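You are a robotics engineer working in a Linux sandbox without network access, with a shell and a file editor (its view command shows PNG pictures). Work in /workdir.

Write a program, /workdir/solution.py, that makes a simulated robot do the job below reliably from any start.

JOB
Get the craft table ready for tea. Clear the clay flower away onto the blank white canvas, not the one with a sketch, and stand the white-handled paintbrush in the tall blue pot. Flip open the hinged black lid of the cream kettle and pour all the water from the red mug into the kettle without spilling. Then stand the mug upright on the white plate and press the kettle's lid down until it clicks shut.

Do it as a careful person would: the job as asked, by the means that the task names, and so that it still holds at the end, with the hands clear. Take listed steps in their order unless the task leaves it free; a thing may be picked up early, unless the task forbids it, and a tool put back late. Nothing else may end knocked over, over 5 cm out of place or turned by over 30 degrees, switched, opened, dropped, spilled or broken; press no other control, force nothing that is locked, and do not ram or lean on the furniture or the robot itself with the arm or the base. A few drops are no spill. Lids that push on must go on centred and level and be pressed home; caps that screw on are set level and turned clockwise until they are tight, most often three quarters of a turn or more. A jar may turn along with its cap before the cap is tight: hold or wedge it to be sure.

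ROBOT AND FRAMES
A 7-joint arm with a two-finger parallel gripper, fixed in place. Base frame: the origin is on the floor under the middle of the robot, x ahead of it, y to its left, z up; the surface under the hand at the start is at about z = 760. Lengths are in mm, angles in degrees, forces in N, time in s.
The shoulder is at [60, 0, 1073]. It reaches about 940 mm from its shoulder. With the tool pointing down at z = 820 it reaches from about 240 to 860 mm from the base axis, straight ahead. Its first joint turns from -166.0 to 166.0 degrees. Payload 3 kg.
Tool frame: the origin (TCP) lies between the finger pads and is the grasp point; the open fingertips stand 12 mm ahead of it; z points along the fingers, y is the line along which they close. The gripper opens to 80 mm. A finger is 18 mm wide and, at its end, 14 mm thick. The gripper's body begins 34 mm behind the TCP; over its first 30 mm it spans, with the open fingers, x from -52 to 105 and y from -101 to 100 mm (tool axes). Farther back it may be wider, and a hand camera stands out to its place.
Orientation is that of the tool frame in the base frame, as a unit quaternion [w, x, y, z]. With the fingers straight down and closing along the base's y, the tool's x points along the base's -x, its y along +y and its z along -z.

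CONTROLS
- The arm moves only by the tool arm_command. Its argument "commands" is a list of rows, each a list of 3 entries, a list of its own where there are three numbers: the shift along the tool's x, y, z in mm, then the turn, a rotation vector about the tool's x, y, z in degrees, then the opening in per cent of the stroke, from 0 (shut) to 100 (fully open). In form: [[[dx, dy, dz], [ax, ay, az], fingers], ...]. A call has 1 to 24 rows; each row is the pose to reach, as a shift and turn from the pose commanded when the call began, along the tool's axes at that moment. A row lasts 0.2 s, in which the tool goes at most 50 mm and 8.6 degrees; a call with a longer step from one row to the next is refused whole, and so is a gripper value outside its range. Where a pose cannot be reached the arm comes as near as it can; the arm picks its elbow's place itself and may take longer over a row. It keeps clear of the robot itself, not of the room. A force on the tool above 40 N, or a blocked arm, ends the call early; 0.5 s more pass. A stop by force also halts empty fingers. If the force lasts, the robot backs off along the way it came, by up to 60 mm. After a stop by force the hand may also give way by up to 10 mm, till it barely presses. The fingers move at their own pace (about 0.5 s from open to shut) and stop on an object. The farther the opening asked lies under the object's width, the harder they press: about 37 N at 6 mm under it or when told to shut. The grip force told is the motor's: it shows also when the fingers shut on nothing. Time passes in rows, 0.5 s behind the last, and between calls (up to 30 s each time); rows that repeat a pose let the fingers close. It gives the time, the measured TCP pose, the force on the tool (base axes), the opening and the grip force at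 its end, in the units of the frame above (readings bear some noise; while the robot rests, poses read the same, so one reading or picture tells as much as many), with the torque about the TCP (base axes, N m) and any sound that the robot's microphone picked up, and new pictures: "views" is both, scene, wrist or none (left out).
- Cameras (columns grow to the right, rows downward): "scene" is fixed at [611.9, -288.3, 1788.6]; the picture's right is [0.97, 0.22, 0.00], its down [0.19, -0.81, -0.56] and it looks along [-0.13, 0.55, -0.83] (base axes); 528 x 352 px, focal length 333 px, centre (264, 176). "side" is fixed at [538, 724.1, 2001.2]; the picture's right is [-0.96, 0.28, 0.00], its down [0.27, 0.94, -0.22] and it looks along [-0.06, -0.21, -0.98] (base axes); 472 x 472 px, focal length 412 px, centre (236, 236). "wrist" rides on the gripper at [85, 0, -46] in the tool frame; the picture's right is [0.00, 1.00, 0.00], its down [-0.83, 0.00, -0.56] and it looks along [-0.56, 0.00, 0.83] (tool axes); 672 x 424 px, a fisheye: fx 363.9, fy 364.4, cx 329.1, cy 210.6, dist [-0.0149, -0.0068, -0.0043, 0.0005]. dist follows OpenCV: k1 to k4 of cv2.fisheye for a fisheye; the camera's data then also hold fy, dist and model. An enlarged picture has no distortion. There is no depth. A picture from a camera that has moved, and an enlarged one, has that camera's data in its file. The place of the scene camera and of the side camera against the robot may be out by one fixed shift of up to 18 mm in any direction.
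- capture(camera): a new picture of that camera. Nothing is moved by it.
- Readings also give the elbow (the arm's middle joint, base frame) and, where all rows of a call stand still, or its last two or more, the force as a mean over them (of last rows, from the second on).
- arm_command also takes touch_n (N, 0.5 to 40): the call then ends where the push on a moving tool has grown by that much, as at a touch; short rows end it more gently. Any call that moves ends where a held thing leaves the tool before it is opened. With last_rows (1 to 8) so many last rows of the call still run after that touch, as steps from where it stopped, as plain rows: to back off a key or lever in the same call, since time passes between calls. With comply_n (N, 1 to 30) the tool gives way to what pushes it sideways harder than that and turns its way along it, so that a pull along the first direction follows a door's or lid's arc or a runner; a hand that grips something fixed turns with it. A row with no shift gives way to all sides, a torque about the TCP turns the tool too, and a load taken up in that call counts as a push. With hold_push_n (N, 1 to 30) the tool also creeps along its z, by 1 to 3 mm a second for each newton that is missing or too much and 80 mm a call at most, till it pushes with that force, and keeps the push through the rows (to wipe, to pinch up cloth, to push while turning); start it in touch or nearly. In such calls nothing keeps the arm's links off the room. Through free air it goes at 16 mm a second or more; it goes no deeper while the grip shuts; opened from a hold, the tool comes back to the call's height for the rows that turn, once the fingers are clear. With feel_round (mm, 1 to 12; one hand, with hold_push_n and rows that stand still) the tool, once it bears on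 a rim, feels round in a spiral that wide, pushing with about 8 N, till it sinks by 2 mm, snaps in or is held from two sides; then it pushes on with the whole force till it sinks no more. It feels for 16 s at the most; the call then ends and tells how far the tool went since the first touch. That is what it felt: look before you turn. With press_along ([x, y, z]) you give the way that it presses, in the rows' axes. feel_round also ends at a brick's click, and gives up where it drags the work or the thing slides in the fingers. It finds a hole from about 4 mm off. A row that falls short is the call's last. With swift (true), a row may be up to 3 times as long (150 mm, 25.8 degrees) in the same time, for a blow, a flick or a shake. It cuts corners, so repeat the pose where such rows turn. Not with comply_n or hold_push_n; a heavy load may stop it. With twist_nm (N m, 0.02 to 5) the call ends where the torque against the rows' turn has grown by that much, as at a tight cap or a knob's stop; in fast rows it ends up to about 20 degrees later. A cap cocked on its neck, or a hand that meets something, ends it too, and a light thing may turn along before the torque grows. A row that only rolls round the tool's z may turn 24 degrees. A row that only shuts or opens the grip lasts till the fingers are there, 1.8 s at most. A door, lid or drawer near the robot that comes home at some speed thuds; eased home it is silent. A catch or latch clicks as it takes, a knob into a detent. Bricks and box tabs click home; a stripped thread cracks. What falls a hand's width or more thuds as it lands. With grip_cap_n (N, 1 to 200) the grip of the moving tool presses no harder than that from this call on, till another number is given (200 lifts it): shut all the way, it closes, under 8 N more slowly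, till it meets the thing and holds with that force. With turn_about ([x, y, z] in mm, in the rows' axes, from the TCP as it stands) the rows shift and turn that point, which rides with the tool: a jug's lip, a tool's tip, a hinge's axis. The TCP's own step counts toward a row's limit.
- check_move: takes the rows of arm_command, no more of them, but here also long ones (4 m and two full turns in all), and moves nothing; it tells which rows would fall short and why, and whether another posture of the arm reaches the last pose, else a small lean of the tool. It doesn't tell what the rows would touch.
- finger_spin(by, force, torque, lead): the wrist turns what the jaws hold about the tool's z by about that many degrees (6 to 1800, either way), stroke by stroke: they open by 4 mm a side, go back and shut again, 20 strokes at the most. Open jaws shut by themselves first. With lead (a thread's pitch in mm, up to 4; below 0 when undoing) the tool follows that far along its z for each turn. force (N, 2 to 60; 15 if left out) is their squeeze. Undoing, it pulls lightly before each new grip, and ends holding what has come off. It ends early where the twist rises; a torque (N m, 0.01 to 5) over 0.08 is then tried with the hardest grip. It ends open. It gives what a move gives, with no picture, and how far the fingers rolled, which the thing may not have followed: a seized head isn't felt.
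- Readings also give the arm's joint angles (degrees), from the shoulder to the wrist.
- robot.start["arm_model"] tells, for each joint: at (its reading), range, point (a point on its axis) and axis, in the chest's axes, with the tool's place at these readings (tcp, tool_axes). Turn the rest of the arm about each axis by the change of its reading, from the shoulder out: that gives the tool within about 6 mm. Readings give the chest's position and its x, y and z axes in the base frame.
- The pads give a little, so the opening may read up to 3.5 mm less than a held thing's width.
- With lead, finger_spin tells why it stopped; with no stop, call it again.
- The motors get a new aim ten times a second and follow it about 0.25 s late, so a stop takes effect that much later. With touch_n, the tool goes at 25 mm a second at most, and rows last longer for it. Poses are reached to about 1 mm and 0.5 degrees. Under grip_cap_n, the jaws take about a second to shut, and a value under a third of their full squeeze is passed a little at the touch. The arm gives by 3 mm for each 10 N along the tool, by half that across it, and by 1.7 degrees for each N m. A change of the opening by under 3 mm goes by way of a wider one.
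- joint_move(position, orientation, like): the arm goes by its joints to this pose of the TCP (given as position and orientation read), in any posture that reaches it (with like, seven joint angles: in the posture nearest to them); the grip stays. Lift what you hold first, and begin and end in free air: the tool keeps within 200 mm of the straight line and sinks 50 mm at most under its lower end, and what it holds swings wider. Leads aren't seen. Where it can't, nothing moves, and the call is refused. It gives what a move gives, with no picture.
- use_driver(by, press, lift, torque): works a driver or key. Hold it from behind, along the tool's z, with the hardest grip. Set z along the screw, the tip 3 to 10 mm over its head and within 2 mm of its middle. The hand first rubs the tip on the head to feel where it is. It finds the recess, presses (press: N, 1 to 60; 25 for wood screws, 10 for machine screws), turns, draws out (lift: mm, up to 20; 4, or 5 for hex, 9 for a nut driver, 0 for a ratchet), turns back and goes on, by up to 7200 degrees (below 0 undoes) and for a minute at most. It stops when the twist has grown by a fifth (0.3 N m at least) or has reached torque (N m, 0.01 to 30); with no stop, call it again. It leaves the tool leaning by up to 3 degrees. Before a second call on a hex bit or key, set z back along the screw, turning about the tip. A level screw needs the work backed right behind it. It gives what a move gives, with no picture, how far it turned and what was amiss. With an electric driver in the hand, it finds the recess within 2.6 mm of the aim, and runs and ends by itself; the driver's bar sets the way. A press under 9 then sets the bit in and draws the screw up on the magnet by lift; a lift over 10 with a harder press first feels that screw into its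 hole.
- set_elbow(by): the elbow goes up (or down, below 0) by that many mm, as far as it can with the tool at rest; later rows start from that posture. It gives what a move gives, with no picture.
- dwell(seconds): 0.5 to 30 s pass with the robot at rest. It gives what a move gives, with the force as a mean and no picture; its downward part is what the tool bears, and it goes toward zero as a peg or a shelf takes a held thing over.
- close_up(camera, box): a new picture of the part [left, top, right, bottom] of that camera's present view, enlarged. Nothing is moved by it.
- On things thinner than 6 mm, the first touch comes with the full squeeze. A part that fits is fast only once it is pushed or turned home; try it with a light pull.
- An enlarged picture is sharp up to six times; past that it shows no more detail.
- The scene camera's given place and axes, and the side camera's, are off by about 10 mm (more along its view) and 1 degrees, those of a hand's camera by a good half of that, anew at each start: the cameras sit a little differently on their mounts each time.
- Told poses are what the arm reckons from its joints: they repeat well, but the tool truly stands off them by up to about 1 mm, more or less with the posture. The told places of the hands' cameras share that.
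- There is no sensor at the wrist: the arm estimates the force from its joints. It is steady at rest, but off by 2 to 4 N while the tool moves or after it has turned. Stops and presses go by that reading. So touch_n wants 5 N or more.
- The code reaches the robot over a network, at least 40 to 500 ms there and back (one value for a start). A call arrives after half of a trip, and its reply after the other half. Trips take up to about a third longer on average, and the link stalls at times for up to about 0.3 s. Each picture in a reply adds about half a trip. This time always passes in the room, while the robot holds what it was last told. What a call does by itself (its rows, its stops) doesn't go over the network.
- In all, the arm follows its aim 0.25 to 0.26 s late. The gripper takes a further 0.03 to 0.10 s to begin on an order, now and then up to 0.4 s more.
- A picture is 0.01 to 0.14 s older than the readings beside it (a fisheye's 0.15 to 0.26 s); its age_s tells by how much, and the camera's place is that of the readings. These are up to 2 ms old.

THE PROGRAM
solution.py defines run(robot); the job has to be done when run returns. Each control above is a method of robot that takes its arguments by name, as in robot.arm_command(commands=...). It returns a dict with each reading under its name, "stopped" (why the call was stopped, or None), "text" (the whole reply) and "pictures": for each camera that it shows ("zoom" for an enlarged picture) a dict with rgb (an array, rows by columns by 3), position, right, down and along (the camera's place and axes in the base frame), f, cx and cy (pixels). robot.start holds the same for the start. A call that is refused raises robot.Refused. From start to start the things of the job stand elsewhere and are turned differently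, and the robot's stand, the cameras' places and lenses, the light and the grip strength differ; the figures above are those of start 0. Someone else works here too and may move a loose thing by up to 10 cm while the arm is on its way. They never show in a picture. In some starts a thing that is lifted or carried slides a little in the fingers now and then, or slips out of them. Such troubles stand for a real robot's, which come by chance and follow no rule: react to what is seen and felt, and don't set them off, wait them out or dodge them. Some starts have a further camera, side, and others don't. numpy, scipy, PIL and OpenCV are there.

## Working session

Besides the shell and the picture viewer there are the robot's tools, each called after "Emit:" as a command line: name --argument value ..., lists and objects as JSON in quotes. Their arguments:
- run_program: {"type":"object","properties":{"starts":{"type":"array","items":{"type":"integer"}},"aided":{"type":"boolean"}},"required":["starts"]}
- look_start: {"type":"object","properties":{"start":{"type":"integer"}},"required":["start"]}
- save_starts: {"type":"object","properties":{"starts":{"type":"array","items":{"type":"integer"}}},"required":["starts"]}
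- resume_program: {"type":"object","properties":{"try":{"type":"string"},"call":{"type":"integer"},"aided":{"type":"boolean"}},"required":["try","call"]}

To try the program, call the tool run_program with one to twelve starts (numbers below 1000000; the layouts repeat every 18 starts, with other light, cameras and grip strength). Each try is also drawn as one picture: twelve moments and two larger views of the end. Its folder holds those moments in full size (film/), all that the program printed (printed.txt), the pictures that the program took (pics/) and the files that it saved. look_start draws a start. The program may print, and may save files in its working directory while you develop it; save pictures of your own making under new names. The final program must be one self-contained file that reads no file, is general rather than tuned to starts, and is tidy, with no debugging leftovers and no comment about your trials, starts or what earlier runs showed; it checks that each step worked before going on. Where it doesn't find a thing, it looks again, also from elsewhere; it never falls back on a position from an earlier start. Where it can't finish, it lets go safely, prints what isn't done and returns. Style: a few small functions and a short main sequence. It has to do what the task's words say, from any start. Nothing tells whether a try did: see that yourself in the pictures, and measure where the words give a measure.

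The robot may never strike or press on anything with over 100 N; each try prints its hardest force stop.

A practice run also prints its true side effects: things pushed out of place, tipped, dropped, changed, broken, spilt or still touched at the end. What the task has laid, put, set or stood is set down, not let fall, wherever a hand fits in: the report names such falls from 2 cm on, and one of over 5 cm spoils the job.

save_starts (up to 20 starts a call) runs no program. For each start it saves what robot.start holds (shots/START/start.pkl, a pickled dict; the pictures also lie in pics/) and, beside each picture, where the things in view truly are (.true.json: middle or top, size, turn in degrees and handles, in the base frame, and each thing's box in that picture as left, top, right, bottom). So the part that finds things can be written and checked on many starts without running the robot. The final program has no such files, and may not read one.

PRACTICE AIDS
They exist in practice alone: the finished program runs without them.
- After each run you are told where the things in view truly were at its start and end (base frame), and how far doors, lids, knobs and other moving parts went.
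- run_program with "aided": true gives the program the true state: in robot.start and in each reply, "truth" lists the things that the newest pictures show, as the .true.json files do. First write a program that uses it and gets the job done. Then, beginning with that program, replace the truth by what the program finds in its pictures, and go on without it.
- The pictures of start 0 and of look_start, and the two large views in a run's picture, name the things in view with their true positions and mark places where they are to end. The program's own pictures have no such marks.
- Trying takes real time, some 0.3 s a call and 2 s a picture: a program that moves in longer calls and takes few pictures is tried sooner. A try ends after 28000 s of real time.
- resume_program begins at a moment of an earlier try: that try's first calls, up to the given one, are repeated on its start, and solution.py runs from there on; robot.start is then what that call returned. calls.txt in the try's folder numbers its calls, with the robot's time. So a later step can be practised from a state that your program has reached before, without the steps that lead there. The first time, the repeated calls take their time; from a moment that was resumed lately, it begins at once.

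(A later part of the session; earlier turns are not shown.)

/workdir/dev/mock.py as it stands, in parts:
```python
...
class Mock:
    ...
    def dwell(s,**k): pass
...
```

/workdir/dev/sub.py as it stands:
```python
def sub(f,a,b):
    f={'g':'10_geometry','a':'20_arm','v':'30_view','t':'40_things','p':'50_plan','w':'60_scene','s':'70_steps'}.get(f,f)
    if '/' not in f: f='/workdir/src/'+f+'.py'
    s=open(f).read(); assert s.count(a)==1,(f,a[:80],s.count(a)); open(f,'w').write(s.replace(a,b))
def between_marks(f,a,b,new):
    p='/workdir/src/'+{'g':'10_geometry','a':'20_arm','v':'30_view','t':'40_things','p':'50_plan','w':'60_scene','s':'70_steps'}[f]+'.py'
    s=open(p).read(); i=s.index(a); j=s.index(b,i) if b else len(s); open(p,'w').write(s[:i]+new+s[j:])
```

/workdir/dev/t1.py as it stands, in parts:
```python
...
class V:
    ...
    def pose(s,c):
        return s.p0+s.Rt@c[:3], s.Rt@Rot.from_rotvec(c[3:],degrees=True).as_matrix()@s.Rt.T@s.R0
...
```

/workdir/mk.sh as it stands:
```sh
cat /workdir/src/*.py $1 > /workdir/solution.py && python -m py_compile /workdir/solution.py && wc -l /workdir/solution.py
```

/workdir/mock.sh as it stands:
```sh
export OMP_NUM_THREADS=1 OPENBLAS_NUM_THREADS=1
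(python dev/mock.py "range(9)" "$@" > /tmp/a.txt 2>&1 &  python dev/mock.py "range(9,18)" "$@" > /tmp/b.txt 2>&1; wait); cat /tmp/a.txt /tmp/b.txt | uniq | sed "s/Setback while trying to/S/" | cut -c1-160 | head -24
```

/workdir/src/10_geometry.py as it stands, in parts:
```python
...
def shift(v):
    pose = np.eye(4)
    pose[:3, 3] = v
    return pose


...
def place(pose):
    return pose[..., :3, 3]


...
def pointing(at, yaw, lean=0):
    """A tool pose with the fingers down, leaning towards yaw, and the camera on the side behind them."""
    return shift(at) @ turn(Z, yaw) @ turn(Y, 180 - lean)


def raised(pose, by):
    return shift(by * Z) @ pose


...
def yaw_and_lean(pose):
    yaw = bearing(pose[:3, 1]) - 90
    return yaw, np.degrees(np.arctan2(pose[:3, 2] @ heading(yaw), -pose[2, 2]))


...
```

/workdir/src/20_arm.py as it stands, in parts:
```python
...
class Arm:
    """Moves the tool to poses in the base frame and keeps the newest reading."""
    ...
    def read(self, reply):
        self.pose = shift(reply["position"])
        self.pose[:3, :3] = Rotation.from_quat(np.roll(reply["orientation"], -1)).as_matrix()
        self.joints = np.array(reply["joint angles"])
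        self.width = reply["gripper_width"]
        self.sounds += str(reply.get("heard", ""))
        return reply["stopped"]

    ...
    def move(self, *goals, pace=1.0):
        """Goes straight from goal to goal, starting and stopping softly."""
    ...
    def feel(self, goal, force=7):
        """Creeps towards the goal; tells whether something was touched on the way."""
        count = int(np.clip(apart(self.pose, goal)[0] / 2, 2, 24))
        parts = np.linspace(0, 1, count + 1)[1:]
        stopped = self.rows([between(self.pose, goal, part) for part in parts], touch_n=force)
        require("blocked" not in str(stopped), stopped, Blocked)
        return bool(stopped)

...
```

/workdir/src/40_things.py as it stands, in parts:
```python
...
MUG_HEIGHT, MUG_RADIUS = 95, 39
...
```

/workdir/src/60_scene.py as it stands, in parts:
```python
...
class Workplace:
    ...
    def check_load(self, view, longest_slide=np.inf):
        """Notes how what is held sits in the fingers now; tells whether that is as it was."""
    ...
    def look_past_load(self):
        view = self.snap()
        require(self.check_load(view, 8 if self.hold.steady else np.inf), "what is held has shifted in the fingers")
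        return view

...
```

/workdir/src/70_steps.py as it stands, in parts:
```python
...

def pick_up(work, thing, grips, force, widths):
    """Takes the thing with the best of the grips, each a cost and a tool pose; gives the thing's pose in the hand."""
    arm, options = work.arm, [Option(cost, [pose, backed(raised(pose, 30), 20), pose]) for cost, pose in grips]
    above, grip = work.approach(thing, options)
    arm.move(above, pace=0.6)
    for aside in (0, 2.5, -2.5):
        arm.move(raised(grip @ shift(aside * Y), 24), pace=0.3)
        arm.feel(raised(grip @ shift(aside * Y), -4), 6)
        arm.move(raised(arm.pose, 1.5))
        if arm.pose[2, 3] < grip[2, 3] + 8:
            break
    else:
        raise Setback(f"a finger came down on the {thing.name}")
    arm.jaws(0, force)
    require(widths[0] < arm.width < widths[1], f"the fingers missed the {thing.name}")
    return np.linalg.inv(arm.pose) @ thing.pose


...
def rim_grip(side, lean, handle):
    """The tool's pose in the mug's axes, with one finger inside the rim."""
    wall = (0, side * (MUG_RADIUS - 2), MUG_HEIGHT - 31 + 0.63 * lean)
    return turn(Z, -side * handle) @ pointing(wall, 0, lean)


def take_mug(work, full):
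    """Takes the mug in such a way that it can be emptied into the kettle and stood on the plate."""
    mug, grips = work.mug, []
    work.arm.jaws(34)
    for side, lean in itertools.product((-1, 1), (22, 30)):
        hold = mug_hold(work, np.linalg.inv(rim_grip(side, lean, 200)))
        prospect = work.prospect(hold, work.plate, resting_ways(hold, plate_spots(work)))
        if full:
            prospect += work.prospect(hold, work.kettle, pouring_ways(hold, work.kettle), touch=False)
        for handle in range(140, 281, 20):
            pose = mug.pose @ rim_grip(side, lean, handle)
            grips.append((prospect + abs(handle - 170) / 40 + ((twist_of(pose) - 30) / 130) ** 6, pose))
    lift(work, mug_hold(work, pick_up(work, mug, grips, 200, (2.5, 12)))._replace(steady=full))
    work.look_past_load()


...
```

Emit:
run_program --starts '[138,139,140,141,142,143,144,145,146,147,148,149]'

```text
start 138: the program ran to its end; ended at 807 s after 408 calls; force stops 0; side effects: none; picture: runs/039_start138/film.png
truly, at the start (base frame, mm): clay flower middle [699.0, 381.0, 789.0], turned -180.0 degrees; blank canvas middle [600.0, 29.0, 768.0], turned -90.0 degrees; flat paintbrush middle [536.0, 457.0, 772.0], turned 99.0 degrees; brush pot top [972.0, 76.0, 764.0], turned 7.0 degrees; kettle lid middle [313.0, 411.0, 959.0], turned to -0.0 degrees (shut 0.0, open 82.0); mug middle [399.0, 166.0, 807.0], turned -18.0 degrees; kettle middle [341.0, 417.0, 858.0], turned 13.0 degrees; side plate middle [436.0, 716.0, 770.0], turned -79.0 degrees; kettle switch middle [385.0, 328.0, 782.0], turned to -0.0 degrees (shut 0.0, open 14.0)
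truly, at the end (base frame, mm): clay flower middle [576.0, 23.0, 794.0], turned -134.0 degrees; blank canvas middle [600.0, 29.0, 768.0], turned -90.0 degrees; flat paintbrush middle [987.0, 61.0, 845.0], turned -49.0 degrees; brush pot top [972.0, 76.0, 764.0], turned 7.0 degrees; kettle lid middle [315.0, 411.0, 959.0], turned to -0.0 degrees (shut 0.0, open 82.0); mug middle [431.0, 698.0, 814.0], turned -106.0 degrees; kettle middle [343.0, 417.0, 858.0], turned 14.0 degrees; side plate middle [436.0, 716.0, 770.0], turned -79.0 degrees
truly, parts that move: kettle lid turns from 0 (shut) to 82 (open) degrees: -0 at the start, -0 to 82 on the way, -0 at the end; kettle switch turns from 0 (shut) to 14 (open) degrees: -0 at the start, -0 to -0 on the way, 0 at the end; silver bottle flip lid turns from 0 (shut) to 150 (open) degrees: -0 at the start, -0 to -0 on the way, -0 at the end; dryer switch turns from -10 (shut) to 10 (open) degrees: -10 at the start, -10 to -10 on the way, -10 at the end; dryer heat dial turns from -50 (shut) to 50 (open) degrees: -50 at the start, -50 to -50 on the way, -50 at the end; ivory bottle flip lid turns from 0 (shut) to 150 (open) degrees: -0 at the start, -0 to -0 on the way, -0 at the end; stone taupe bottle flip lid turns from 0 (shut) to 150 (open) degrees: -0 at the start, -0 to -0 on the way, -0 at the end; raw sienna bottle flip lid turns from 0 (shut) to 150 (open) degrees: 0 at the start, 0 to 0 on the way, 0 at the end
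Setback while trying to stand the mug on the white plate: what is held has shifted in the fingers

start 139: the program ran to its end; ended at 713 s after 427 calls; force stops 0; side effects: none; picture: runs/039_start139/film.png
truly, at the start (base frame, mm): clay flower middle [700.0, 331.0, 789.0], turned 180.0 degrees; blank canvas middle [607.0, -2.0, 768.0], turned -102.0 degrees; flat paintbrush middle [584.0, 256.0, 772.0], turned -7.0 degrees; brush pot top [942.0, 60.0, 764.0], turned 148.0 degrees; kettle lid middle [378.0, 426.0, 959.0], turned to -0.0 degrees (shut 0.0, open 82.0); mug middle [304.0, 163.0, 807.0], turned 100.0 degrees; kettle middle [405.0, 421.0, 858.0], turned -9.0 degrees; side plate middle [317.0, 821.0, 770.0], turned 91.0 degrees; kettle switch middle [414.0, 322.0, 782.0], turned to -0.0 degrees (shut 0.0, open 14.0)
truly, at the end (base frame, mm): clay flower middle [589.0, -5.0, 794.0], turned 105.0 degrees; blank canvas middle [607.0, -2.0, 768.0], turned -102.0 degrees; flat paintbrush middle [942.0, 60.0, 857.0], turned -19.0 degrees; brush pot top [942.0, 60.0, 764.0], turned 148.0 degrees; kettle lid middle [377.0, 426.0, 959.0], turned to -0.0 degrees (shut 0.0, open 82.0); mug middle [325.0, 835.0, 814.0], turned 48.0 degrees; kettle middle [405.0, 421.0, 858.0], turned -9.0 degrees; side plate middle [317.0, 821.0, 770.0], turned 91.0 degrees
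truly, parts that move: kettle lid turns from 0 (shut) to 82 (open) degrees: -0 at the start, -0 to 82 on the way, -0 at the end; kettle switch turns from 0 (shut) to 14 (open) degrees: -0 at the start, -0 to -0 on the way, 0 at the end; silver bottle flip lid turns from 0 (shut) to 150 (open) degrees: -0 at the start, -0 to -0 on the way, -0 at the end; dryer switch turns from -10 (shut) to 10 (open) degrees: -10 at the start, -10 to -10 on the way, -10 at the end; ivory bottle flip lid turns from 0 (shut) to 150 (open) degrees: -0 at the start, -0 to -0 on the way, -0 at the end; dryer heat dial turns from -50 (shut) to 50 (open) degrees: -50 at the start, -50 to -50 on the way, -50 at the end; stone taupe bottle flip lid turns from 0 (shut) to 150 (open) degrees: -0 at the start, -0 to -0 on the way, -0 at the end; slate grey bottle flip lid turns from 0 (shut) to 150 (open) degrees: 0 at the start, 0 to 0 on the way, 0 at the end
Setback while trying to stand the mug on the white plate: what is held has shifted in the fingers
Setback while trying to stand the mug on the white plate: the mug was not seen on the plate

start 140: the program ran to its end; ended at 671 s after 383 calls; force stops 0; side effects: none; picture: runs/039_start140/film.png
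truly, at the start (base frame, mm): clay flower middle [700.0, 331.0, 789.0], turned 180.0 degrees; blank canvas middle [660.0, 2.0, 768.0], turned -25.0 degrees; flat paintbrush middle [566.0, 269.0, 772.0], turned -141.0 degrees; brush pot top [931.0, 38.0, 764.0], turned 97.0 degrees; kettle lid middle [326.0, 363.0, 959.0], turned to -0.0 degrees (shut 0.0, open 82.0); mug middle [458.0, 110.0, 807.0], turned 114.0 degrees; kettle middle [327.0, 391.0, 858.0], turned 88.0 degrees; side plate middle [338.0, 775.0, 770.0], turned 47.0 degrees; red paint dish middle [450.0, -80.0, 773.0], turned 180.0 degrees
truly, at the end (base frame, mm): clay flower middle [638.0, -5.0, 794.0], turned -134.0 degrees; blank canvas middle [660.0, 2.0, 768.0], turned -25.0 degrees; flat paintbrush middle [942.0, 20.0, 845.0], turned -50.0 degrees; brush pot top [931.0, 38.0, 764.0], turned 97.0 degrees; kettle lid middle [326.0, 361.0, 959.0], turned to -0.0 degrees (shut 0.0, open 82.0); mug middle [341.0, 763.0, 814.0], turned -91.0 degrees; kettle middle [327.0, 389.0, 858.0], turned 90.0 degrees; side plate middle [338.0, 775.0, 770.0], turned 47.0 degrees
truly, parts that move: kettle lid turns from 0 (shut) to 82 (open) degrees: -0 at the start, -0 to 82 on the way, -0 at the end; kettle switch turns from 0 (shut) to 14 (open) degrees: -0 at the start, -0 to -0 on the way, 0 at the end; silver bottle flip lid turns from 0 (shut) to 150 (open) degrees: -0 at the start, -0 to -0 on the way, -0 at the end; dryer switch turns from -10 (shut) to 10 (open) degrees: -10 at the start, -10 to -10 on the way, -10 at the end; ivory bottle flip lid turns from 0 (shut) to 150 (open) degrees: -0 at the start, -0 to -0 on the way, -0 at the end; dryer heat dial turns from -50 (shut) to 50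 (open) degrees: -50 at the start, -50 to -50 on the way, -50 at the end; stone taupe bottle flip lid turns from 0 (shut) to 150 (open) degrees: -0 at the start, -0 to -0 on the way, -0 at the end; slate grey bottle flip lid turns from 0 (shut) to 150 (open) degrees: 0 at the start, 0 to 0 on the way, 0 at the end

start 141: the program ran to its end; ended at 838 s after 421 calls; force stops 0; side effects: spilled 29 ml or g; something was spilt; picture: runs/039_start141/film.png
truly, at the start (base frame, mm): clay flower middle [750.0, 381.0, 789.0], turned 180.0 degrees; blank canvas middle [654.0, 52.0, 768.0], turned 104.0 degrees; flat paintbrush middle [645.0, 345.0, 772.0], turned 108.0 degrees; brush pot top [962.0, 35.0, 764.0], turned 164.0 degrees; kettle lid middle [380.0, 437.0, 959.0], turned to -0.0 degrees (shut 0.0, open 82.0); mug middle [465.0, 113.0, 807.0], turned -63.0 degrees; kettle middle [352.0, 443.0, 858.0], turned 169.0 degrees; side plate middle [349.0, 790.0, 770.0], turned 133.0 degrees
truly, at the end (base frame, mm): clay flower middle [636.0, 53.0, 794.0], turned -135.0 degrees; blank canvas middle [658.0, 53.0, 768.0], turned 103.0 degrees; flat paintbrush middle [944.0, 54.0, 852.0], turned 143.0 degrees; brush pot top [962.0, 35.0, 764.0], turned 164.0 degrees; kettle lid middle [381.0, 438.0, 959.0], turned to -0.0 degrees (shut 0.0, open 82.0); mug middle [356.0, 777.0, 814.0], turned -65.0 degrees; kettle middle [353.0, 443.0, 858.0], turned 170.0 degrees; side plate middle [349.0, 790.0, 770.0], turned 133.0 degrees
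truly, parts that move: kettle lid turns from 0 (shut) to 82 (open) degrees: -0 at the start, -0 to 81.9 on the way, -0 at the end; kettle switch turns from 0 (shut) to 14 (open) degrees: -0 at the start, -0 to -0 on the way, 0 at the end; dryer switch turns from -10 (shut) to 10 (open) degrees: -10 at the start, -10 to -10 on the way, -10 at the end; silver bottle flip lid turns from 0 (shut) to 150 (open) degrees: -0 at the start, -0 to -0 on the way, -0 at the end; dryer heat dial turns from -50 (shut) to 50 (open) degrees: -50 at the start, -50 to -50 on the way, -50 at the end; ivory bottle flip lid turns from 0 (shut) to 150 (open) degrees: -0 at the start, -0 to -0 on the way, -0 at the end; stone taupe bottle flip lid turns from 0 (shut) to 150 (open) degrees: -0 at the start, -0 to -0 on the way, -0 at the end; raw sienna bottle flip lid turns from 0 (shut) to 150 (open) degrees: 0 at the start, 0 to 0 on the way, 0 at the end
Setback while trying to pour the water from the red mug into the kettle: stopped in row 16: the held thing left the tool; the commanded pose is now the measured one

start 142: the program ran to its end; ended at 790 s after 401 calls; force stops 0; side effects: none; picture: runs/039_start142/film.png
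truly, at the start (base frame, mm): clay flower middle [749.0, 281.0, 789.0], turned -180.0 degrees; blank canvas middle [670.0, -83.0, 768.0], turned 90.0 degrees; flat paintbrush middle [604.0, 264.0, 772.0], turned -107.0 degrees; brush pot top [829.0, -73.0, 764.0], turned 154.0 degrees; kettle lid middle [369.0, 317.0, 959.0], turned to -0.0 degrees (shut 0.0, open 82.0); mug middle [500.0, 139.0, 807.0], turned 178.0 degrees; kettle middle [397.0, 318.0, 858.0], turned 4.0 degrees; side plate middle [440.0, 737.0, 770.0], turned 143.0 degrees; kettle switch middle [428.0, 224.0, 782.0], turned to -0.0 degrees (shut 0.0, open 14.0)
truly, at the end (base frame, mm): clay flower middle [648.0, -84.0, 794.0], turned -165.0 degrees; blank canvas middle [670.0, -83.0, 768.0], turned 91.0 degrees; flat paintbrush middle [848.0, -64.0, 845.0], turned 33.0 degrees; brush pot top [829.0, -73.0, 764.0], turned 154.0 degrees; kettle lid middle [370.0, 317.0, 959.0], turned to -0.0 degrees (shut 0.0, open 82.0); mug middle [425.0, 738.0, 814.0], turned -170.0 degrees; kettle middle [398.0, 320.0, 858.0], turned 6.0 degrees; side plate middle [440.0, 737.0, 770.0], turned 143.0 degrees
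truly, parts that move: kettle lid turns from 0 (shut) to 82 (open) degrees: -0 at the start, -0 to 82 on the way, -0 at the end; kettle switch turns from 0 (shut) to 14 (open) degrees: -0 at the start, -0 to -0 on the way, 0 at the end; silver bottle flip lid turns from 0 (shut) to 150 (open) degrees: -0 at the start, -0 to -0 on the way, -0 at the end; ivory bottle flip lid turns from 0 (shut) to 150 (open) degrees: -0 at the start, -0 to -0 on the way, -0 at the end; dryer switch turns from -10 (shut) to 10 (open) degrees: -10 at the start, -10 to -10 on the way, -10 at the end; dryer heat dial turns from -50 (shut) to 50 (open) degrees: -50 at the start, -50 to -50 on the way, -50 at the end; stone taupe bottle flip lid turns from 0 (shut) to 150 (open) degrees: -0 at the start, -0 to -0 on the way, -0 at the end

start 143: the program ran to its end; ended at 801 s after 380 calls; force stops 0; side effects: none; picture: runs/039_start143/film.png
truly, at the start (base frame, mm): clay flower middle [835.0, -296.0, 789.0], turned 135.0 degrees; blank canvas middle [557.0, -494.0, 768.0], turned 134.0 degrees; flat paintbrush middle [734.0, -220.0, 772.0], turned -64.0 degrees; brush pot top [680.0, -611.0, 764.0], turned -174.0 degrees; kettle lid middle [545.0, -36.0, 959.0], turned to -0.0 degrees (shut 0.0, open 82.0); mug middle [438.0, -199.0, 807.0], turned -142.0 degrees; kettle middle [527.0, -14.0, 858.0], turned 130.0 degrees; side plate middle [759.0, 151.0, 770.0], turned -102.0 degrees; red paint dish middle [368.0, -410.0, 773.0], turned 135.0 degrees
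truly, at the end (base frame, mm): clay flower middle [544.0, -478.0, 794.0], turned 148.0 degrees; blank canvas middle [557.0, -494.0, 768.0], turned 134.0 degrees; flat paintbrush middle [678.0, -632.0, 845.0], turned -93.0 degrees; brush pot top [680.0, -611.0, 764.0], turned -174.0 degrees; kettle lid middle [543.0, -38.0, 959.0], turned to -0.0 degrees (shut 0.0, open 82.0); mug middle [748.0, 143.0, 814.0], turned -117.0 degrees; kettle middle [525.0, -16.0, 858.0], turned 131.0 degrees; side plate middle [759.0, 151.0, 770.0], turned -102.0 degrees
truly, parts that move: kettle lid turns from 0 (shut) to 82 (open) degrees: -0 at the start, -0 to 82 on the way, -0 at the end; kettle switch turns from 0 (shut) to 14 (open) degrees: -0 at the start, -0 to -0 on the way, 0 at the end; dryer switch turns from -10 (shut) to 10 (open) degrees: -10 at the start, -10 to -10 on the way, -10 at the end; silver bottle flip lid turns from 0 (shut) to 150 (open) degrees: -0 at the start, -0 to -0 on the way, -0 at the end; ivory bottle flip lid turns from 0 (shut) to 150 (open) degrees: -0 at the start, -0 to -0 on the way, -0 at the end; stone taupe bottle flip lid turns from 0 (shut) to 150 (open) degrees: -0 at the start, -0 to -0 on the way, -0 at the end; dryer heat dial turns from -50 (shut) to 50 (open) degrees: -50 at the start, -50 to -50 on the way, -50 at the end; raw sienna bottle flip lid turns from 0 (shut) to 150 (open) degrees: 0 at the start, 0 to 0 on the way, 0 at the end

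start 144: the program ran to its end; ended at 675 s after 363 calls; force stops 0; side effects: none; picture: runs/039_start144/film.png
truly, at the start (base frame, mm): clay flower middle [749.0, 281.0, 789.0], turned -180.0 degrees; blank canvas middle [694.0, -23.0, 768.0], turned 2.0 degrees; flat paintbrush middle [615.0, 217.0, 772.0], turned -45.0 degrees; brush pot top [941.0, 11.0, 764.0], turned 115.0 degrees; kettle lid middle [414.0, 349.0, 959.0], turned to -0.0 degrees (shut 0.0, open 82.0); mug middle [304.0, 114.0, 807.0], turned -143.0 degrees; kettle middle [386.0, 350.0, 858.0], turned -180.0 degrees; side plate middle [398.0, 770.0, 770.0], turned -22.0 degrees
truly, at the end (base frame, mm): clay flower middle [676.0, -23.0, 794.0], turned -166.0 degrees; blank canvas middle [694.0, -23.0, 768.0], turned 2.0 degrees; flat paintbrush middle [929.0, 36.0, 854.0], turned 118.0 degrees; brush pot top [941.0, 11.0, 764.0], turned 115.0 degrees; kettle lid middle [412.0, 352.0, 959.0], turned to -0.0 degrees (shut 0.0, open 82.0); mug middle [387.0, 782.0, 814.0], turned 144.0 degrees; kettle middle [384.0, 353.0, 858.0], turned 179.0 degrees; side plate middle [398.0, 770.0, 770.0], turned -22.0 degrees
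truly, parts that move: kettle lid turns from 0 (shut) to 82 (open) degrees: -0 at the start, -0 to 82 on the way, -0 at the end; kettle switch turns from 0 (shut) to 14 (open) degrees: -0 at the start, -0 to -0 on the way, 0 at the end; silver bottle flip lid turns from 0 (shut) to 150 (open) degrees: -0 at the start, -0 to -0 on the way, -0 at the end; ivory bottle flip lid turns from 0 (shut) to 150 (open) degrees: -0 at the start, -0 to -0 on the way, -0 at the end; dryer switch turns from -10 (shut) to 10 (open) degrees: -10 at the start, -10 to -10 on the way, -10 at the end; dryer heat dial turns from -50 (shut) to 50 (open) degrees: -50 at the start, -50 to -50 on the way, -50 at the end; stone taupe bottle flip lid turns from 0 (shut) to 150 (open) degrees: -0 at the start, -0 to -0 on the way, -0 at the end; slate grey bottle flip lid turns from 0 (shut) to 150 (open) degrees: 0 at the start, 0 to 0 on the way, 0 at the end

start 145: the program ran to its end; ended at 643 s after 379 calls; force stops 0; side effects: none; picture: runs/039_start145/film.png
truly, at the start (base frame, mm): clay flower middle [699.0, 381.0, 789.0], turned -180.0 degrees; blank canvas middle [694.0, 51.0, 768.0], turned -91.0 degrees; flat paintbrush middle [587.0, 343.0, 772.0], turned -101.0 degrees; brush pot top [903.0, 101.0, 764.0], turned -7.0 degrees; kettle lid middle [364.0, 449.0, 959.0], turned to -0.0 degrees (shut 0.0, open 82.0); mug middle [343.0, 248.0, 807.0], turned -64.0 degrees; kettle middle [336.0, 450.0, 858.0], turned -180.0 degrees; side plate middle [400.0, 754.0, 770.0], turned 47.0 degrees
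truly, at the end (base frame, mm): clay flower middle [673.0, 46.0, 794.0], turned -136.0 degrees; blank canvas middle [694.0, 51.0, 768.0], turned -91.0 degrees; flat paintbrush middle [917.0, 86.0, 845.0], turned -40.0 degrees; brush pot top [903.0, 101.0, 764.0], turned -7.0 degrees; kettle lid middle [366.0, 450.0, 959.0], turned to -0.0 degrees (shut 0.0, open 82.0); mug middle [384.0, 753.0, 814.0], turned -170.0 degrees; kettle middle [338.0, 452.0, 858.0], turned 178.0 degrees; side plate middle [400.0, 754.0, 770.0], turned 47.0 degrees
truly, parts that move: kettle lid turns from 0 (shut) to 82 (open) degrees: -0 at the start, -0 to 82 on the way, -0 at the end; kettle switch turns from 0 (shut) to 14 (open) degrees: -0 at the start, -0 to -0 on the way, 0 at the end; silver bottle flip lid turns from 0 (shut) to 150 (open) degrees: -0 at the start, -0 to -0 on the way, -0 at the end; dryer switch turns from -10 (shut) to 10 (open) degrees: -10 at the start, -10 to -10 on the way, -10 at the end; dryer heat dial turns from -50 (shut) to 50 (open) degrees: -50 at the start, -50 to -50 on the way, -50 at the end; ivory bottle flip lid turns from 0 (shut) to 150 (open) degrees: -0 at the start, -0 to -0 on the way, -0 at the end; stone taupe bottle flip lid turns from 0 (shut) to 150 (open) degrees: -0 at the start, -0 to -0 on the way, -0 at the end; slate grey bottle flip lid turns from 0 (shut) to 150 (open) degrees: 0 at the start, 0 to 0 on the way, 0 at the end

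start 146: the program ran to its end; ended at 854 s after 471 calls; force stops 0; side effects: none; picture: runs/039_start146/film.png
truly, at the start (base frame, mm): clay flower middle [749.0, 381.0, 789.0], turned -180.0 degrees; blank canvas middle [725.0, 30.0, 768.0], turned -102.0 degrees; flat paintbrush middle [611.0, 362.0, 772.0], turned 51.0 degrees; brush pot top [890.0, 74.0, 764.0], turned 48.0 degrees; kettle lid middle [393.0, 418.0, 959.0], turned to -0.0 degrees (shut 0.0, open 82.0); mug middle [480.0, 183.0, 807.0], turned -106.0 degrees; kettle middle [393.0, 446.0, 858.0], turned 93.0 degrees; side plate middle [474.0, 725.0, 770.0], turned -63.0 degrees
truly, at the end (base frame, mm): clay flower middle [704.0, 29.0, 794.0], turned 121.0 degrees; blank canvas middle [725.0, 30.0, 768.0], turned -102.0 degrees; flat paintbrush middle [898.0, 55.0, 845.0], turned -60.0 degrees; brush pot top [890.0, 74.0, 764.0], turned 48.0 degrees; kettle lid middle [396.0, 416.0, 959.0], turned to -0.0 degrees (shut 0.0, open 82.0); mug middle [463.0, 723.0, 814.0], turned 177.0 degrees; kettle middle [393.0, 444.0, 858.0], turned 96.0 degrees; side plate middle [474.0, 725.0, 770.0], turned -63.0 degrees
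truly, parts that move: kettle lid turns from 0 (shut) to 82 (open) degrees: -0 at the start, -0 to 82 on the way, -0 at the end; kettle switch turns from 0 (shut) to 14 (open) degrees: -0 at the start, -0 to -0 on the way, 0 at the end; silver bottle flip lid turns from 0 (shut) to 150 (open) degrees: -0 at the start, -0 to -0 on the way, -0 at the end; dryer switch turns from -10 (shut) to 10 (open) degrees: -10 at the start, -10 to -10 on the way, -10 at the end; dryer heat dial turns from -50 (shut) to 50 (open) degrees: -50 at the start, -50 to -50 on the way, -50 at the end; ivory bottle flip lid turns from 0 (shut) to 150 (open) degrees: -0 at the start, -0 to -0 on the way, -0 at the end; stone taupe bottle flip lid turns from 0 (shut) to 150 (open) degrees: -0 at the start, -0 to -0 on the way, -0 at the end; slate grey bottle flip lid turns from 0 (shut) to 150 (open) degrees: 0 at the start, 0 to 0 on the way, 0 at the end
Setback while trying to pour the water from the red mug into the kettle: the mug turned in the fingers and was not tipped far enough
Setback while trying to pour the water from the red mug into the kettle: the mug hangs askew

start 147: the program ran to its end; ended at 746 s after 385 calls; force stops 0; side effects: none; picture: runs/039_start147/film.png
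truly, at the start (base frame, mm): clay flower middle [699.0, 381.0, 789.0], turned -180.0 degrees; blank canvas middle [613.0, 62.0, 768.0], turned -87.0 degrees; flat paintbrush middle [607.0, 307.0, 772.0], turned 95.0 degrees; brush pot top [901.0, 86.0, 764.0], turned 74.0 degrees; kettle lid middle [423.0, 409.0, 959.0], turned to -0.0 degrees (shut 0.0, open 82.0); mug middle [343.0, 59.0, 807.0], turned -113.0 degrees; kettle middle [403.0, 390.0, 858.0], turned -136.0 degrees; side plate middle [424.0, 736.0, 770.0], turned -151.0 degrees
truly, at the end (base frame, mm): clay flower middle [593.0, 60.0, 794.0], turned 105.0 degrees; blank canvas middle [613.0, 62.0, 768.0], turned -86.0 degrees; flat paintbrush middle [913.0, 68.0, 845.0], turned -48.0 degrees; brush pot top [901.0, 86.0, 764.0], turned 74.0 degrees; kettle lid middle [423.0, 410.0, 959.0], turned to -0.0 degrees (shut 0.0, open 82.0); mug middle [407.0, 735.0, 814.0], turned 178.0 degrees; kettle middle [403.0, 391.0, 858.0], turned -135.0 degrees; side plate middle [424.0, 736.0, 770.0], turned -151.0 degrees
truly, parts that move: kettle lid turns from 0 (shut) to 82 (open) degrees: -0 at the start, -0 to 82 on the way, -0 at the end; kettle switch turns from 0 (shut) to 14 (open) degrees: -0 at the start, -0 to -0 on the way, 0 at the end; silver bottle flip lid turns from 0 (shut) to 150 (open) degrees: -0 at the start, -0 to -0 on the way, -0 at the end; dryer switch turns from -10 (shut) to 10 (open) degrees: -10 at the start, -10 to -10 on the way, -10 at the end; dryer heat dial turns from -50 (shut) to 50 (open) degrees: -50 at the start, -50 to -50 on the way, -50 at the end; ivory bottle flip lid turns from 0 (shut) to 150 (open) degrees: -0 at the start, -0 to -0 on the way,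 -0 at the end; stone taupe bottle flip lid turns from 0 (shut) to 150 (open) degrees: -0 at the start, -0 to -0 on the way, -0 at the end; slate grey bottle flip lid turns from 0 (shut) to 150 (open) degrees: 0 at the start, 0 to 0 on the way, 0 at the end

start 148: the program ran to its end; ended at 642 s after 380 calls; force stops 0; side effects: none; picture: runs/039_start148/film.png
truly, at the start (base frame, mm): clay flower middle [699.0, 331.0, 789.0], turned -180.0 degrees; blank canvas middle [676.0, -15.0, 768.0], turned 166.0 degrees; flat paintbrush middle [532.0, 286.0, 772.0], turned -96.0 degrees; brush pot top [958.0, 5.0, 764.0], turned 98.0 degrees; kettle lid middle [329.0, 359.0, 959.0], turned to -0.0 degrees (shut 0.0, open 82.0); mug middle [359.0, 107.0, 807.0], turned -161.0 degrees; kettle middle [337.0, 332.0, 858.0], turned -71.0 degrees; side plate middle [407.0, 656.0, 770.0], turned -165.0 degrees; kettle switch middle [254.0, 278.0, 782.0], turned to -0.0 degrees (shut 0.0, open 14.0)
truly, at the end (base frame, mm): clay flower middle [653.0, -14.0, 794.0], turned -136.0 degrees; blank canvas middle [676.0, -15.0, 768.0], turned 166.0 degrees; flat paintbrush middle [942.0, 26.0, 852.0], turned 127.0 degrees; brush pot top [958.0, 5.0, 764.0], turned 98.0 degrees; kettle lid middle [329.0, 361.0, 959.0], turned to -0.0 degrees (shut 0.0, open 82.0); mug middle [386.0, 656.0, 814.0], turned -170.0 degrees; kettle middle [337.0, 335.0, 858.0], turned -73.0 degrees; side plate middle [407.0, 656.0, 770.0], turned -165.0 degrees
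truly, parts that move: kettle lid turns from 0 (shut) to 82 (open) degrees: -0 at the start, -0 to 81.9 on the way, -0 at the end; kettle switch turns from 0 (shut) to 14 (open) degrees: -0 at the start, -0 to -0 on the way, 0 at the end; silver bottle flip lid turns from 0 (shut) to 150 (open) degrees: -0 at the start, -0 to -0 on the way, -0 at the end; dryer switch turns from -10 (shut) to 10 (open) degrees: -10 at the start, -10 to -10 on the way, -10 at the end; ivory bottle flip lid turns from 0 (shut) to 150 (open) degrees: -0 at the start, -0 to -0 on the way, -0 at the end; dryer heat dial turns from -50 (shut) to 50 (open) degrees: -50 at the start, -50 to -50 on the way, -50 at the end; stone taupe bottle flip lid turns from 0 (shut) to 150 (open) degrees: -0 at the start, -0 to -0 on the way, -0 at the end; slate grey bottle flip lid turns from 0 (shut) to 150 (open) degrees: 0 at the start, 0 to 0 on the way, 0 at the end

start 149: the program ran to its end; ended at 658 s after 390 calls; force stops 0; side effects: none; picture: runs/039_start149/film.png
truly, at the start (base frame, mm): clay flower middle [699.0, 331.0, 789.0], turned -180.0 degrees; blank canvas middle [683.0, -5.0, 768.0], turned 6.0 degrees; flat paintbrush middle [555.0, 203.0, 772.0], turned 62.0 degrees; brush pot top [967.0, 34.0, 764.0], turned 115.0 degrees; kettle lid middle [343.0, 424.0, 959.0], turned to -0.0 degrees (shut 0.0, open 82.0); mug middle [379.0, 83.0, 807.0], turned -173.0 degrees; kettle middle [315.0, 418.0, 858.0], turned -168.0 degrees; side plate middle [320.0, 779.0, 770.0], turned -46.0 degrees
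truly, at the end (base frame, mm): clay flower middle [661.0, -10.0, 794.0], turned -150.0 degrees; blank canvas middle [683.0, -5.0, 768.0], turned 6.0 degrees; flat paintbrush middle [956.0, 52.0, 845.0], turned 124.0 degrees; brush pot top [967.0, 34.0, 764.0], turned 115.0 degrees; kettle lid middle [342.0, 422.0, 959.0], turned to -0.0 degrees (shut 0.0, open 82.0); mug middle [314.0, 795.0, 814.0], turned 128.0 degrees; kettle middle [314.0, 418.0, 858.0], turned -171.0 degrees; side plate middle [320.0, 779.0, 770.0], turned -46.0 degrees
truly, parts that move: kettle lid turns from 0 (shut) to 82 (open) degrees: -0 at the start, -0 to 81.8 on the way, -0 at the end; kettle switch turns from 0 (shut) to 14 (open) degrees: -0 at the start, -0 to -0 on the way, 0 at the end; silver bottle flip lid turns from 0 (shut) to 150 (open) degrees: -0 at the start, -0 to -0 on the way, -0 at the end; dryer switch turns from -10 (shut) to 10 (open) degrees: -10 at the start, -10 to -10 on the way, -10 at the end; ivory bottle flip lid turns from 0 (shut) to 150 (open) degrees: -0 at the start, -0 to -0 on the way, -0 at the end; dryer heat dial turns from -50 (shut) to 50 (open) degrees: -50 at the start, -50 to -50 on the way, -50 at the end; stone taupe bottle flip lid turns from 0 (shut) to 150 (open) degrees: -0 at the start, -0 to -0 on the way, -0 at the end; slate grey bottle flip lid turns from 0 (shut) to 150 (open) degrees: 0 at the start, 0 to 0 on the way, 0 at the end
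Setback while trying to pour the water from the red mug into the kettle: what is held has shifted in the fingers
```

```bash
cd /workdir && cp solution.py dev/solution_039.py && export OMP_NUM_THREADS=1 OPENBLAS_NUM_THREADS=1; cat > dev/redpics.py <<'E'
import cv2,glob,numpy as np,sys
rows=[]
for r in sys.argv[1:]:
    ims=[]
    for f in sorted(glob.glob(f'runs/{r}/pics/*_wrist.png')):
        im=cv2.imread(f); red=((im[...,2]>1.9*im[...,1].astype(int)+10)).mean()
        if red>0.11: ims.append(cv2.putText(cv2.resize(im,(224,141)),r[-3:]+':'+f[-13:-10],(4,16),0,.55,(0,255,255),2))
    ims=(ims+[np.zeros((141,224,3),np.uint8)]*7)[:-(-len(ims)//7)*7]
    rows+=[np.hstack(ims[i:i+7]) for i in range(0,len(ims),7)]
cv2.imwrite('v/a.png',np.vstack(rows))
E
python dev/redpics.py 039_start138 039_start139 039_start141 039_start146 039_start149
```

```text
(no output)
```

View /workdir/v/a.png

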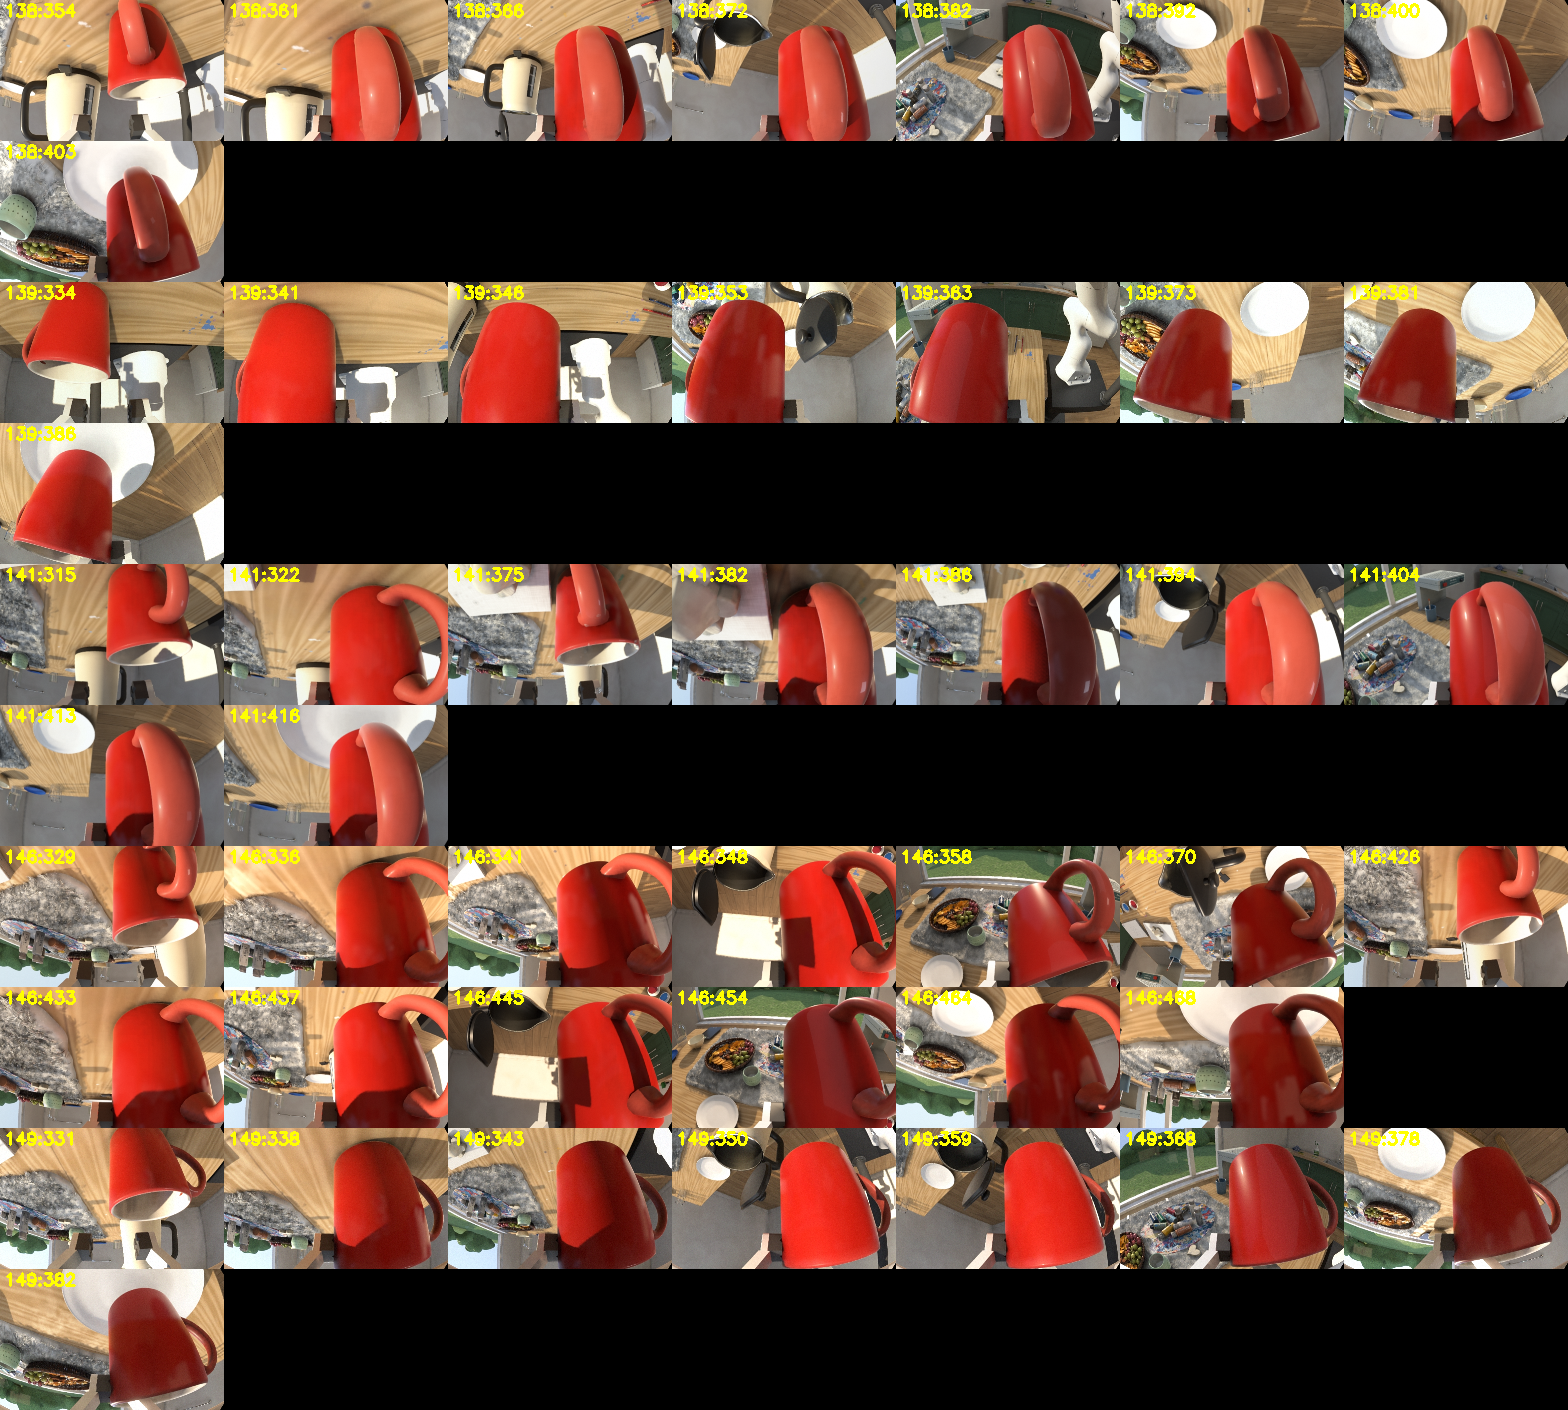

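```bash
cd /workdir && sed -n 288,298p runs/037_start135/calls.txt; cat src/10_geometry.py src/20_arm.py > solution.py; cat >> solution.py <<'E'
def run(robot):
    arm=Arm(robot); arm.opening=34/.8; p0=arm.pose.copy(); yaw,lean=yaw_and_lean(p0); print(place(p0),yaw,lean,arm.width)
    for l in (30,22,14):
        g=pointing(place(p0),yaw,l); arm.move(g,pace=0.3)
        for k in range(12):
            t=arm.feel(raised(arm.pose,-2),5)
            o=robot.dwell(seconds=0.5); m=[x for x in o['truth'] if x['name']=='mug']
            if t or o['contact_force'][2]>4.5: break
        print(l,'depth %.1f'%(855-arm.pose[2,3]),t,o['contact_force'],m and (m[0]['centre'],m[0]['tilt']))
        robot.capture(camera='wrist')
        arm.move(g,pace=0.3)
E
```

```text
288 549.0 s dwell
289 549.4 s capture
290 551.0 s arm_command
291 552.7 s arm_command
292 556.2 s arm_command
293 557.5 s arm_command
294 559.0 s arm_command
295 560.5 s dwell
296 560.9 s capture
297 563.0 s arm_command
298 567.1 s arm_command
```

Emit:
resume_program --try "037_start135" --call 293 --aided true

```text
start 135: the program ran to its end; ended at 627 s after 51 calls; force stops 0; side effects: none; picture: runs/040_start135/film.png
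truly, at the start (base frame, mm): clay flower middle [749.0, 331.0, 789.0], turned -180.0 degrees; blank canvas middle [710.0, 1.0, 768.0], turned 147.0 degrees; flat paintbrush middle [617.0, 247.0, 772.0], turned 133.0 degrees; brush pot top [948.0, 11.0, 764.0], turned -6.0 degrees; kettle lid middle [378.0, 370.0, 959.0], turned to -0.0 degrees (shut 0.0, open 82.0); mug middle [504.0, 95.0, 807.0], turned -79.0 degrees; kettle middle [374.0, 398.0, 858.0], turned 99.0 degrees; side plate middle [412.0, 729.0, 770.0], turned 73.0 degrees
truly, at the end (base frame, mm): clay flower middle [687.0, 1.0, 794.0], turned 165.0 degrees; blank canvas middle [710.0, 1.0, 768.0], turned 147.0 degrees; flat paintbrush middle [967.0, 1.0, 845.0], turned -36.0 degrees; kettle lid middle [370.0, 419.0, 1016.0], turned to 81.9 degrees (shut 0.0, open 82.0); mug middle [504.0, 95.0, 807.0], turned -79.0 degrees; kettle middle [374.0, 398.0, 858.0], turned 99.0 degrees; side plate middle [412.0, 729.0, 770.0], turned 73.0 degrees; red paint dish middle [500.0, -80.0, 773.0], turned 180.0 degrees; blue paint dish middle [500.0, -165.0, 773.0], turned 180.0 degrees; fine paintbrush middle [380.0, -183.0, 764.0], turned -89.0 degrees; wide paintbrush middle [420.0, -183.0, 764.0], turned -89.0 degrees; kettle switch middle [465.0, 437.0, 782.0], turned to 0.0 degrees (shut 0.0, open 14.0); yellow paint dish middle [500.0, -250.0, 773.0], turned 180.0 degrees; clay heart middle [694.0, 434.0, 774.0], turned 180.0 degrees; paint cap middle [821.0, 320.0, 861.0], turned -180.0 degrees; silver paint bottle middle [821.0, 320.0, 819.0], turned -180.0 degrees
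truly, parts that move: kettle lid turns from 0 (shut) to 82 (open) degrees: -0 at the start, -0 to 81.9 on the way, 81.9 at the end; kettle switch turns from 0 (shut) to 14 (open) degrees: -0 at the start, -0 to -0 on the way, 0 at the end; silver bottle flip lid turns from 0 (shut) to 150 (open) degrees: -0 at the start, -0 to -0 on the way, -0 at the end; dryer switch turns from -10 (shut) to 10 (open) degrees: -10 at the start, -10 to -10 on the way, -10 at the end; stone taupe bottle flip lid turns from 0 (shut) to 150 (open) degrees: -0 at the start, -0 to -0 on the way, -0 at the end; ivory bottle flip lid turns from 0 (shut) to 150 (open) degrees: -0 at the start, -0 to -0 on the way, -0 at the end; slate grey bottle flip lid turns from 0 (shut) to 150 (open) degrees: 0 at the start, 0 to 0 on the way, 0 at the end
[464.7 105.  840.6] -258.16696891329514 29.904728526918312 33.5
30 depth 22.4 True [0.3, 0.4, -0.8] ([504.0, 95.0, 807.0], 0)
22 depth 26.2 True [-0.3, -1.0, 0.3] ([504.0, 95.0, 807.0], 0)
14 depth 29.7 True [-1.2, 0.6, 0.0] ([504.0, 95.0, 807.0], 0)
```

```bash
cd /workdir && export OMP_NUM_THREADS=1 OPENBLAS_NUM_THREADS=1; python - <<'E'
exec(open('dev/sub.py').read())
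sub('s','''def pick_up(work, thing, grips, force, widths):
    """Takes the thing with the best of the grips, each a cost and a tool pose; gives the thing's pose in the hand."""
''','''def pick_up(work, thing, grips, force, widths, deeper=4):
    """Takes the thing with the best of the grips, each a cost and a tool pose, or as much deeper as the hand gets.

    Gives the thing's pose in the hand."""
''')
sub('s','arm.feel(raised(grip @ shift(aside * Y), -4), 6)','arm.feel(raised(grip @ shift(aside * Y), -deeper), 6)')
sub('s','''with one finger inside the rim."""
    wall = (0, side * (MUG_RADIUS - 2), MUG_HEIGHT - 31 + 0.63 * lean)''','''with one finger inside and the palm just over the rim."""
    wall = (0, side * (MUG_RADIUS - 2), MUG_HEIGHT - 35 + 0.47 * lean)''')
sub('s','pose = mug.pose @ rim_grip(side, lean, handle)','pose = raised(mug.pose @ rim_grip(side, lean, handle), 9)')
sub('s','pick_up(work, mug, grips, 200, (2.5, 12))','pick_up(work, mug, grips, 200, (2.5, 12), deeper=11)')
sub('w','self.check_load(view, 8 if','self.check_load(view, 11 if')
E
awk 'length>120' src/*.py; sh mk.sh; timeout 570 sh mock.sh 8
```

```text
1392 /workdir/solution.py
0 
1 
2 
3 
4 
5 
6 
7 
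8 
9 
10 pick:bru c10+9 t126 l-10 z781 sw-70 | pour:ket c4+8 t93 l-84 z1124 s-220
11 pour:ket c4+9 t-81 l-84 z1124 s-139
12 
13 
14 
15 
16 
17 
```

```bash
cd /workdir && printf '\nclear_flower=stand_brush=lambda w: None\n' > dev/mugonly.py && sh mk.sh "dev/trace.py dev/mugonly.py"
```

```text
1478 /workdir/solution.py
```

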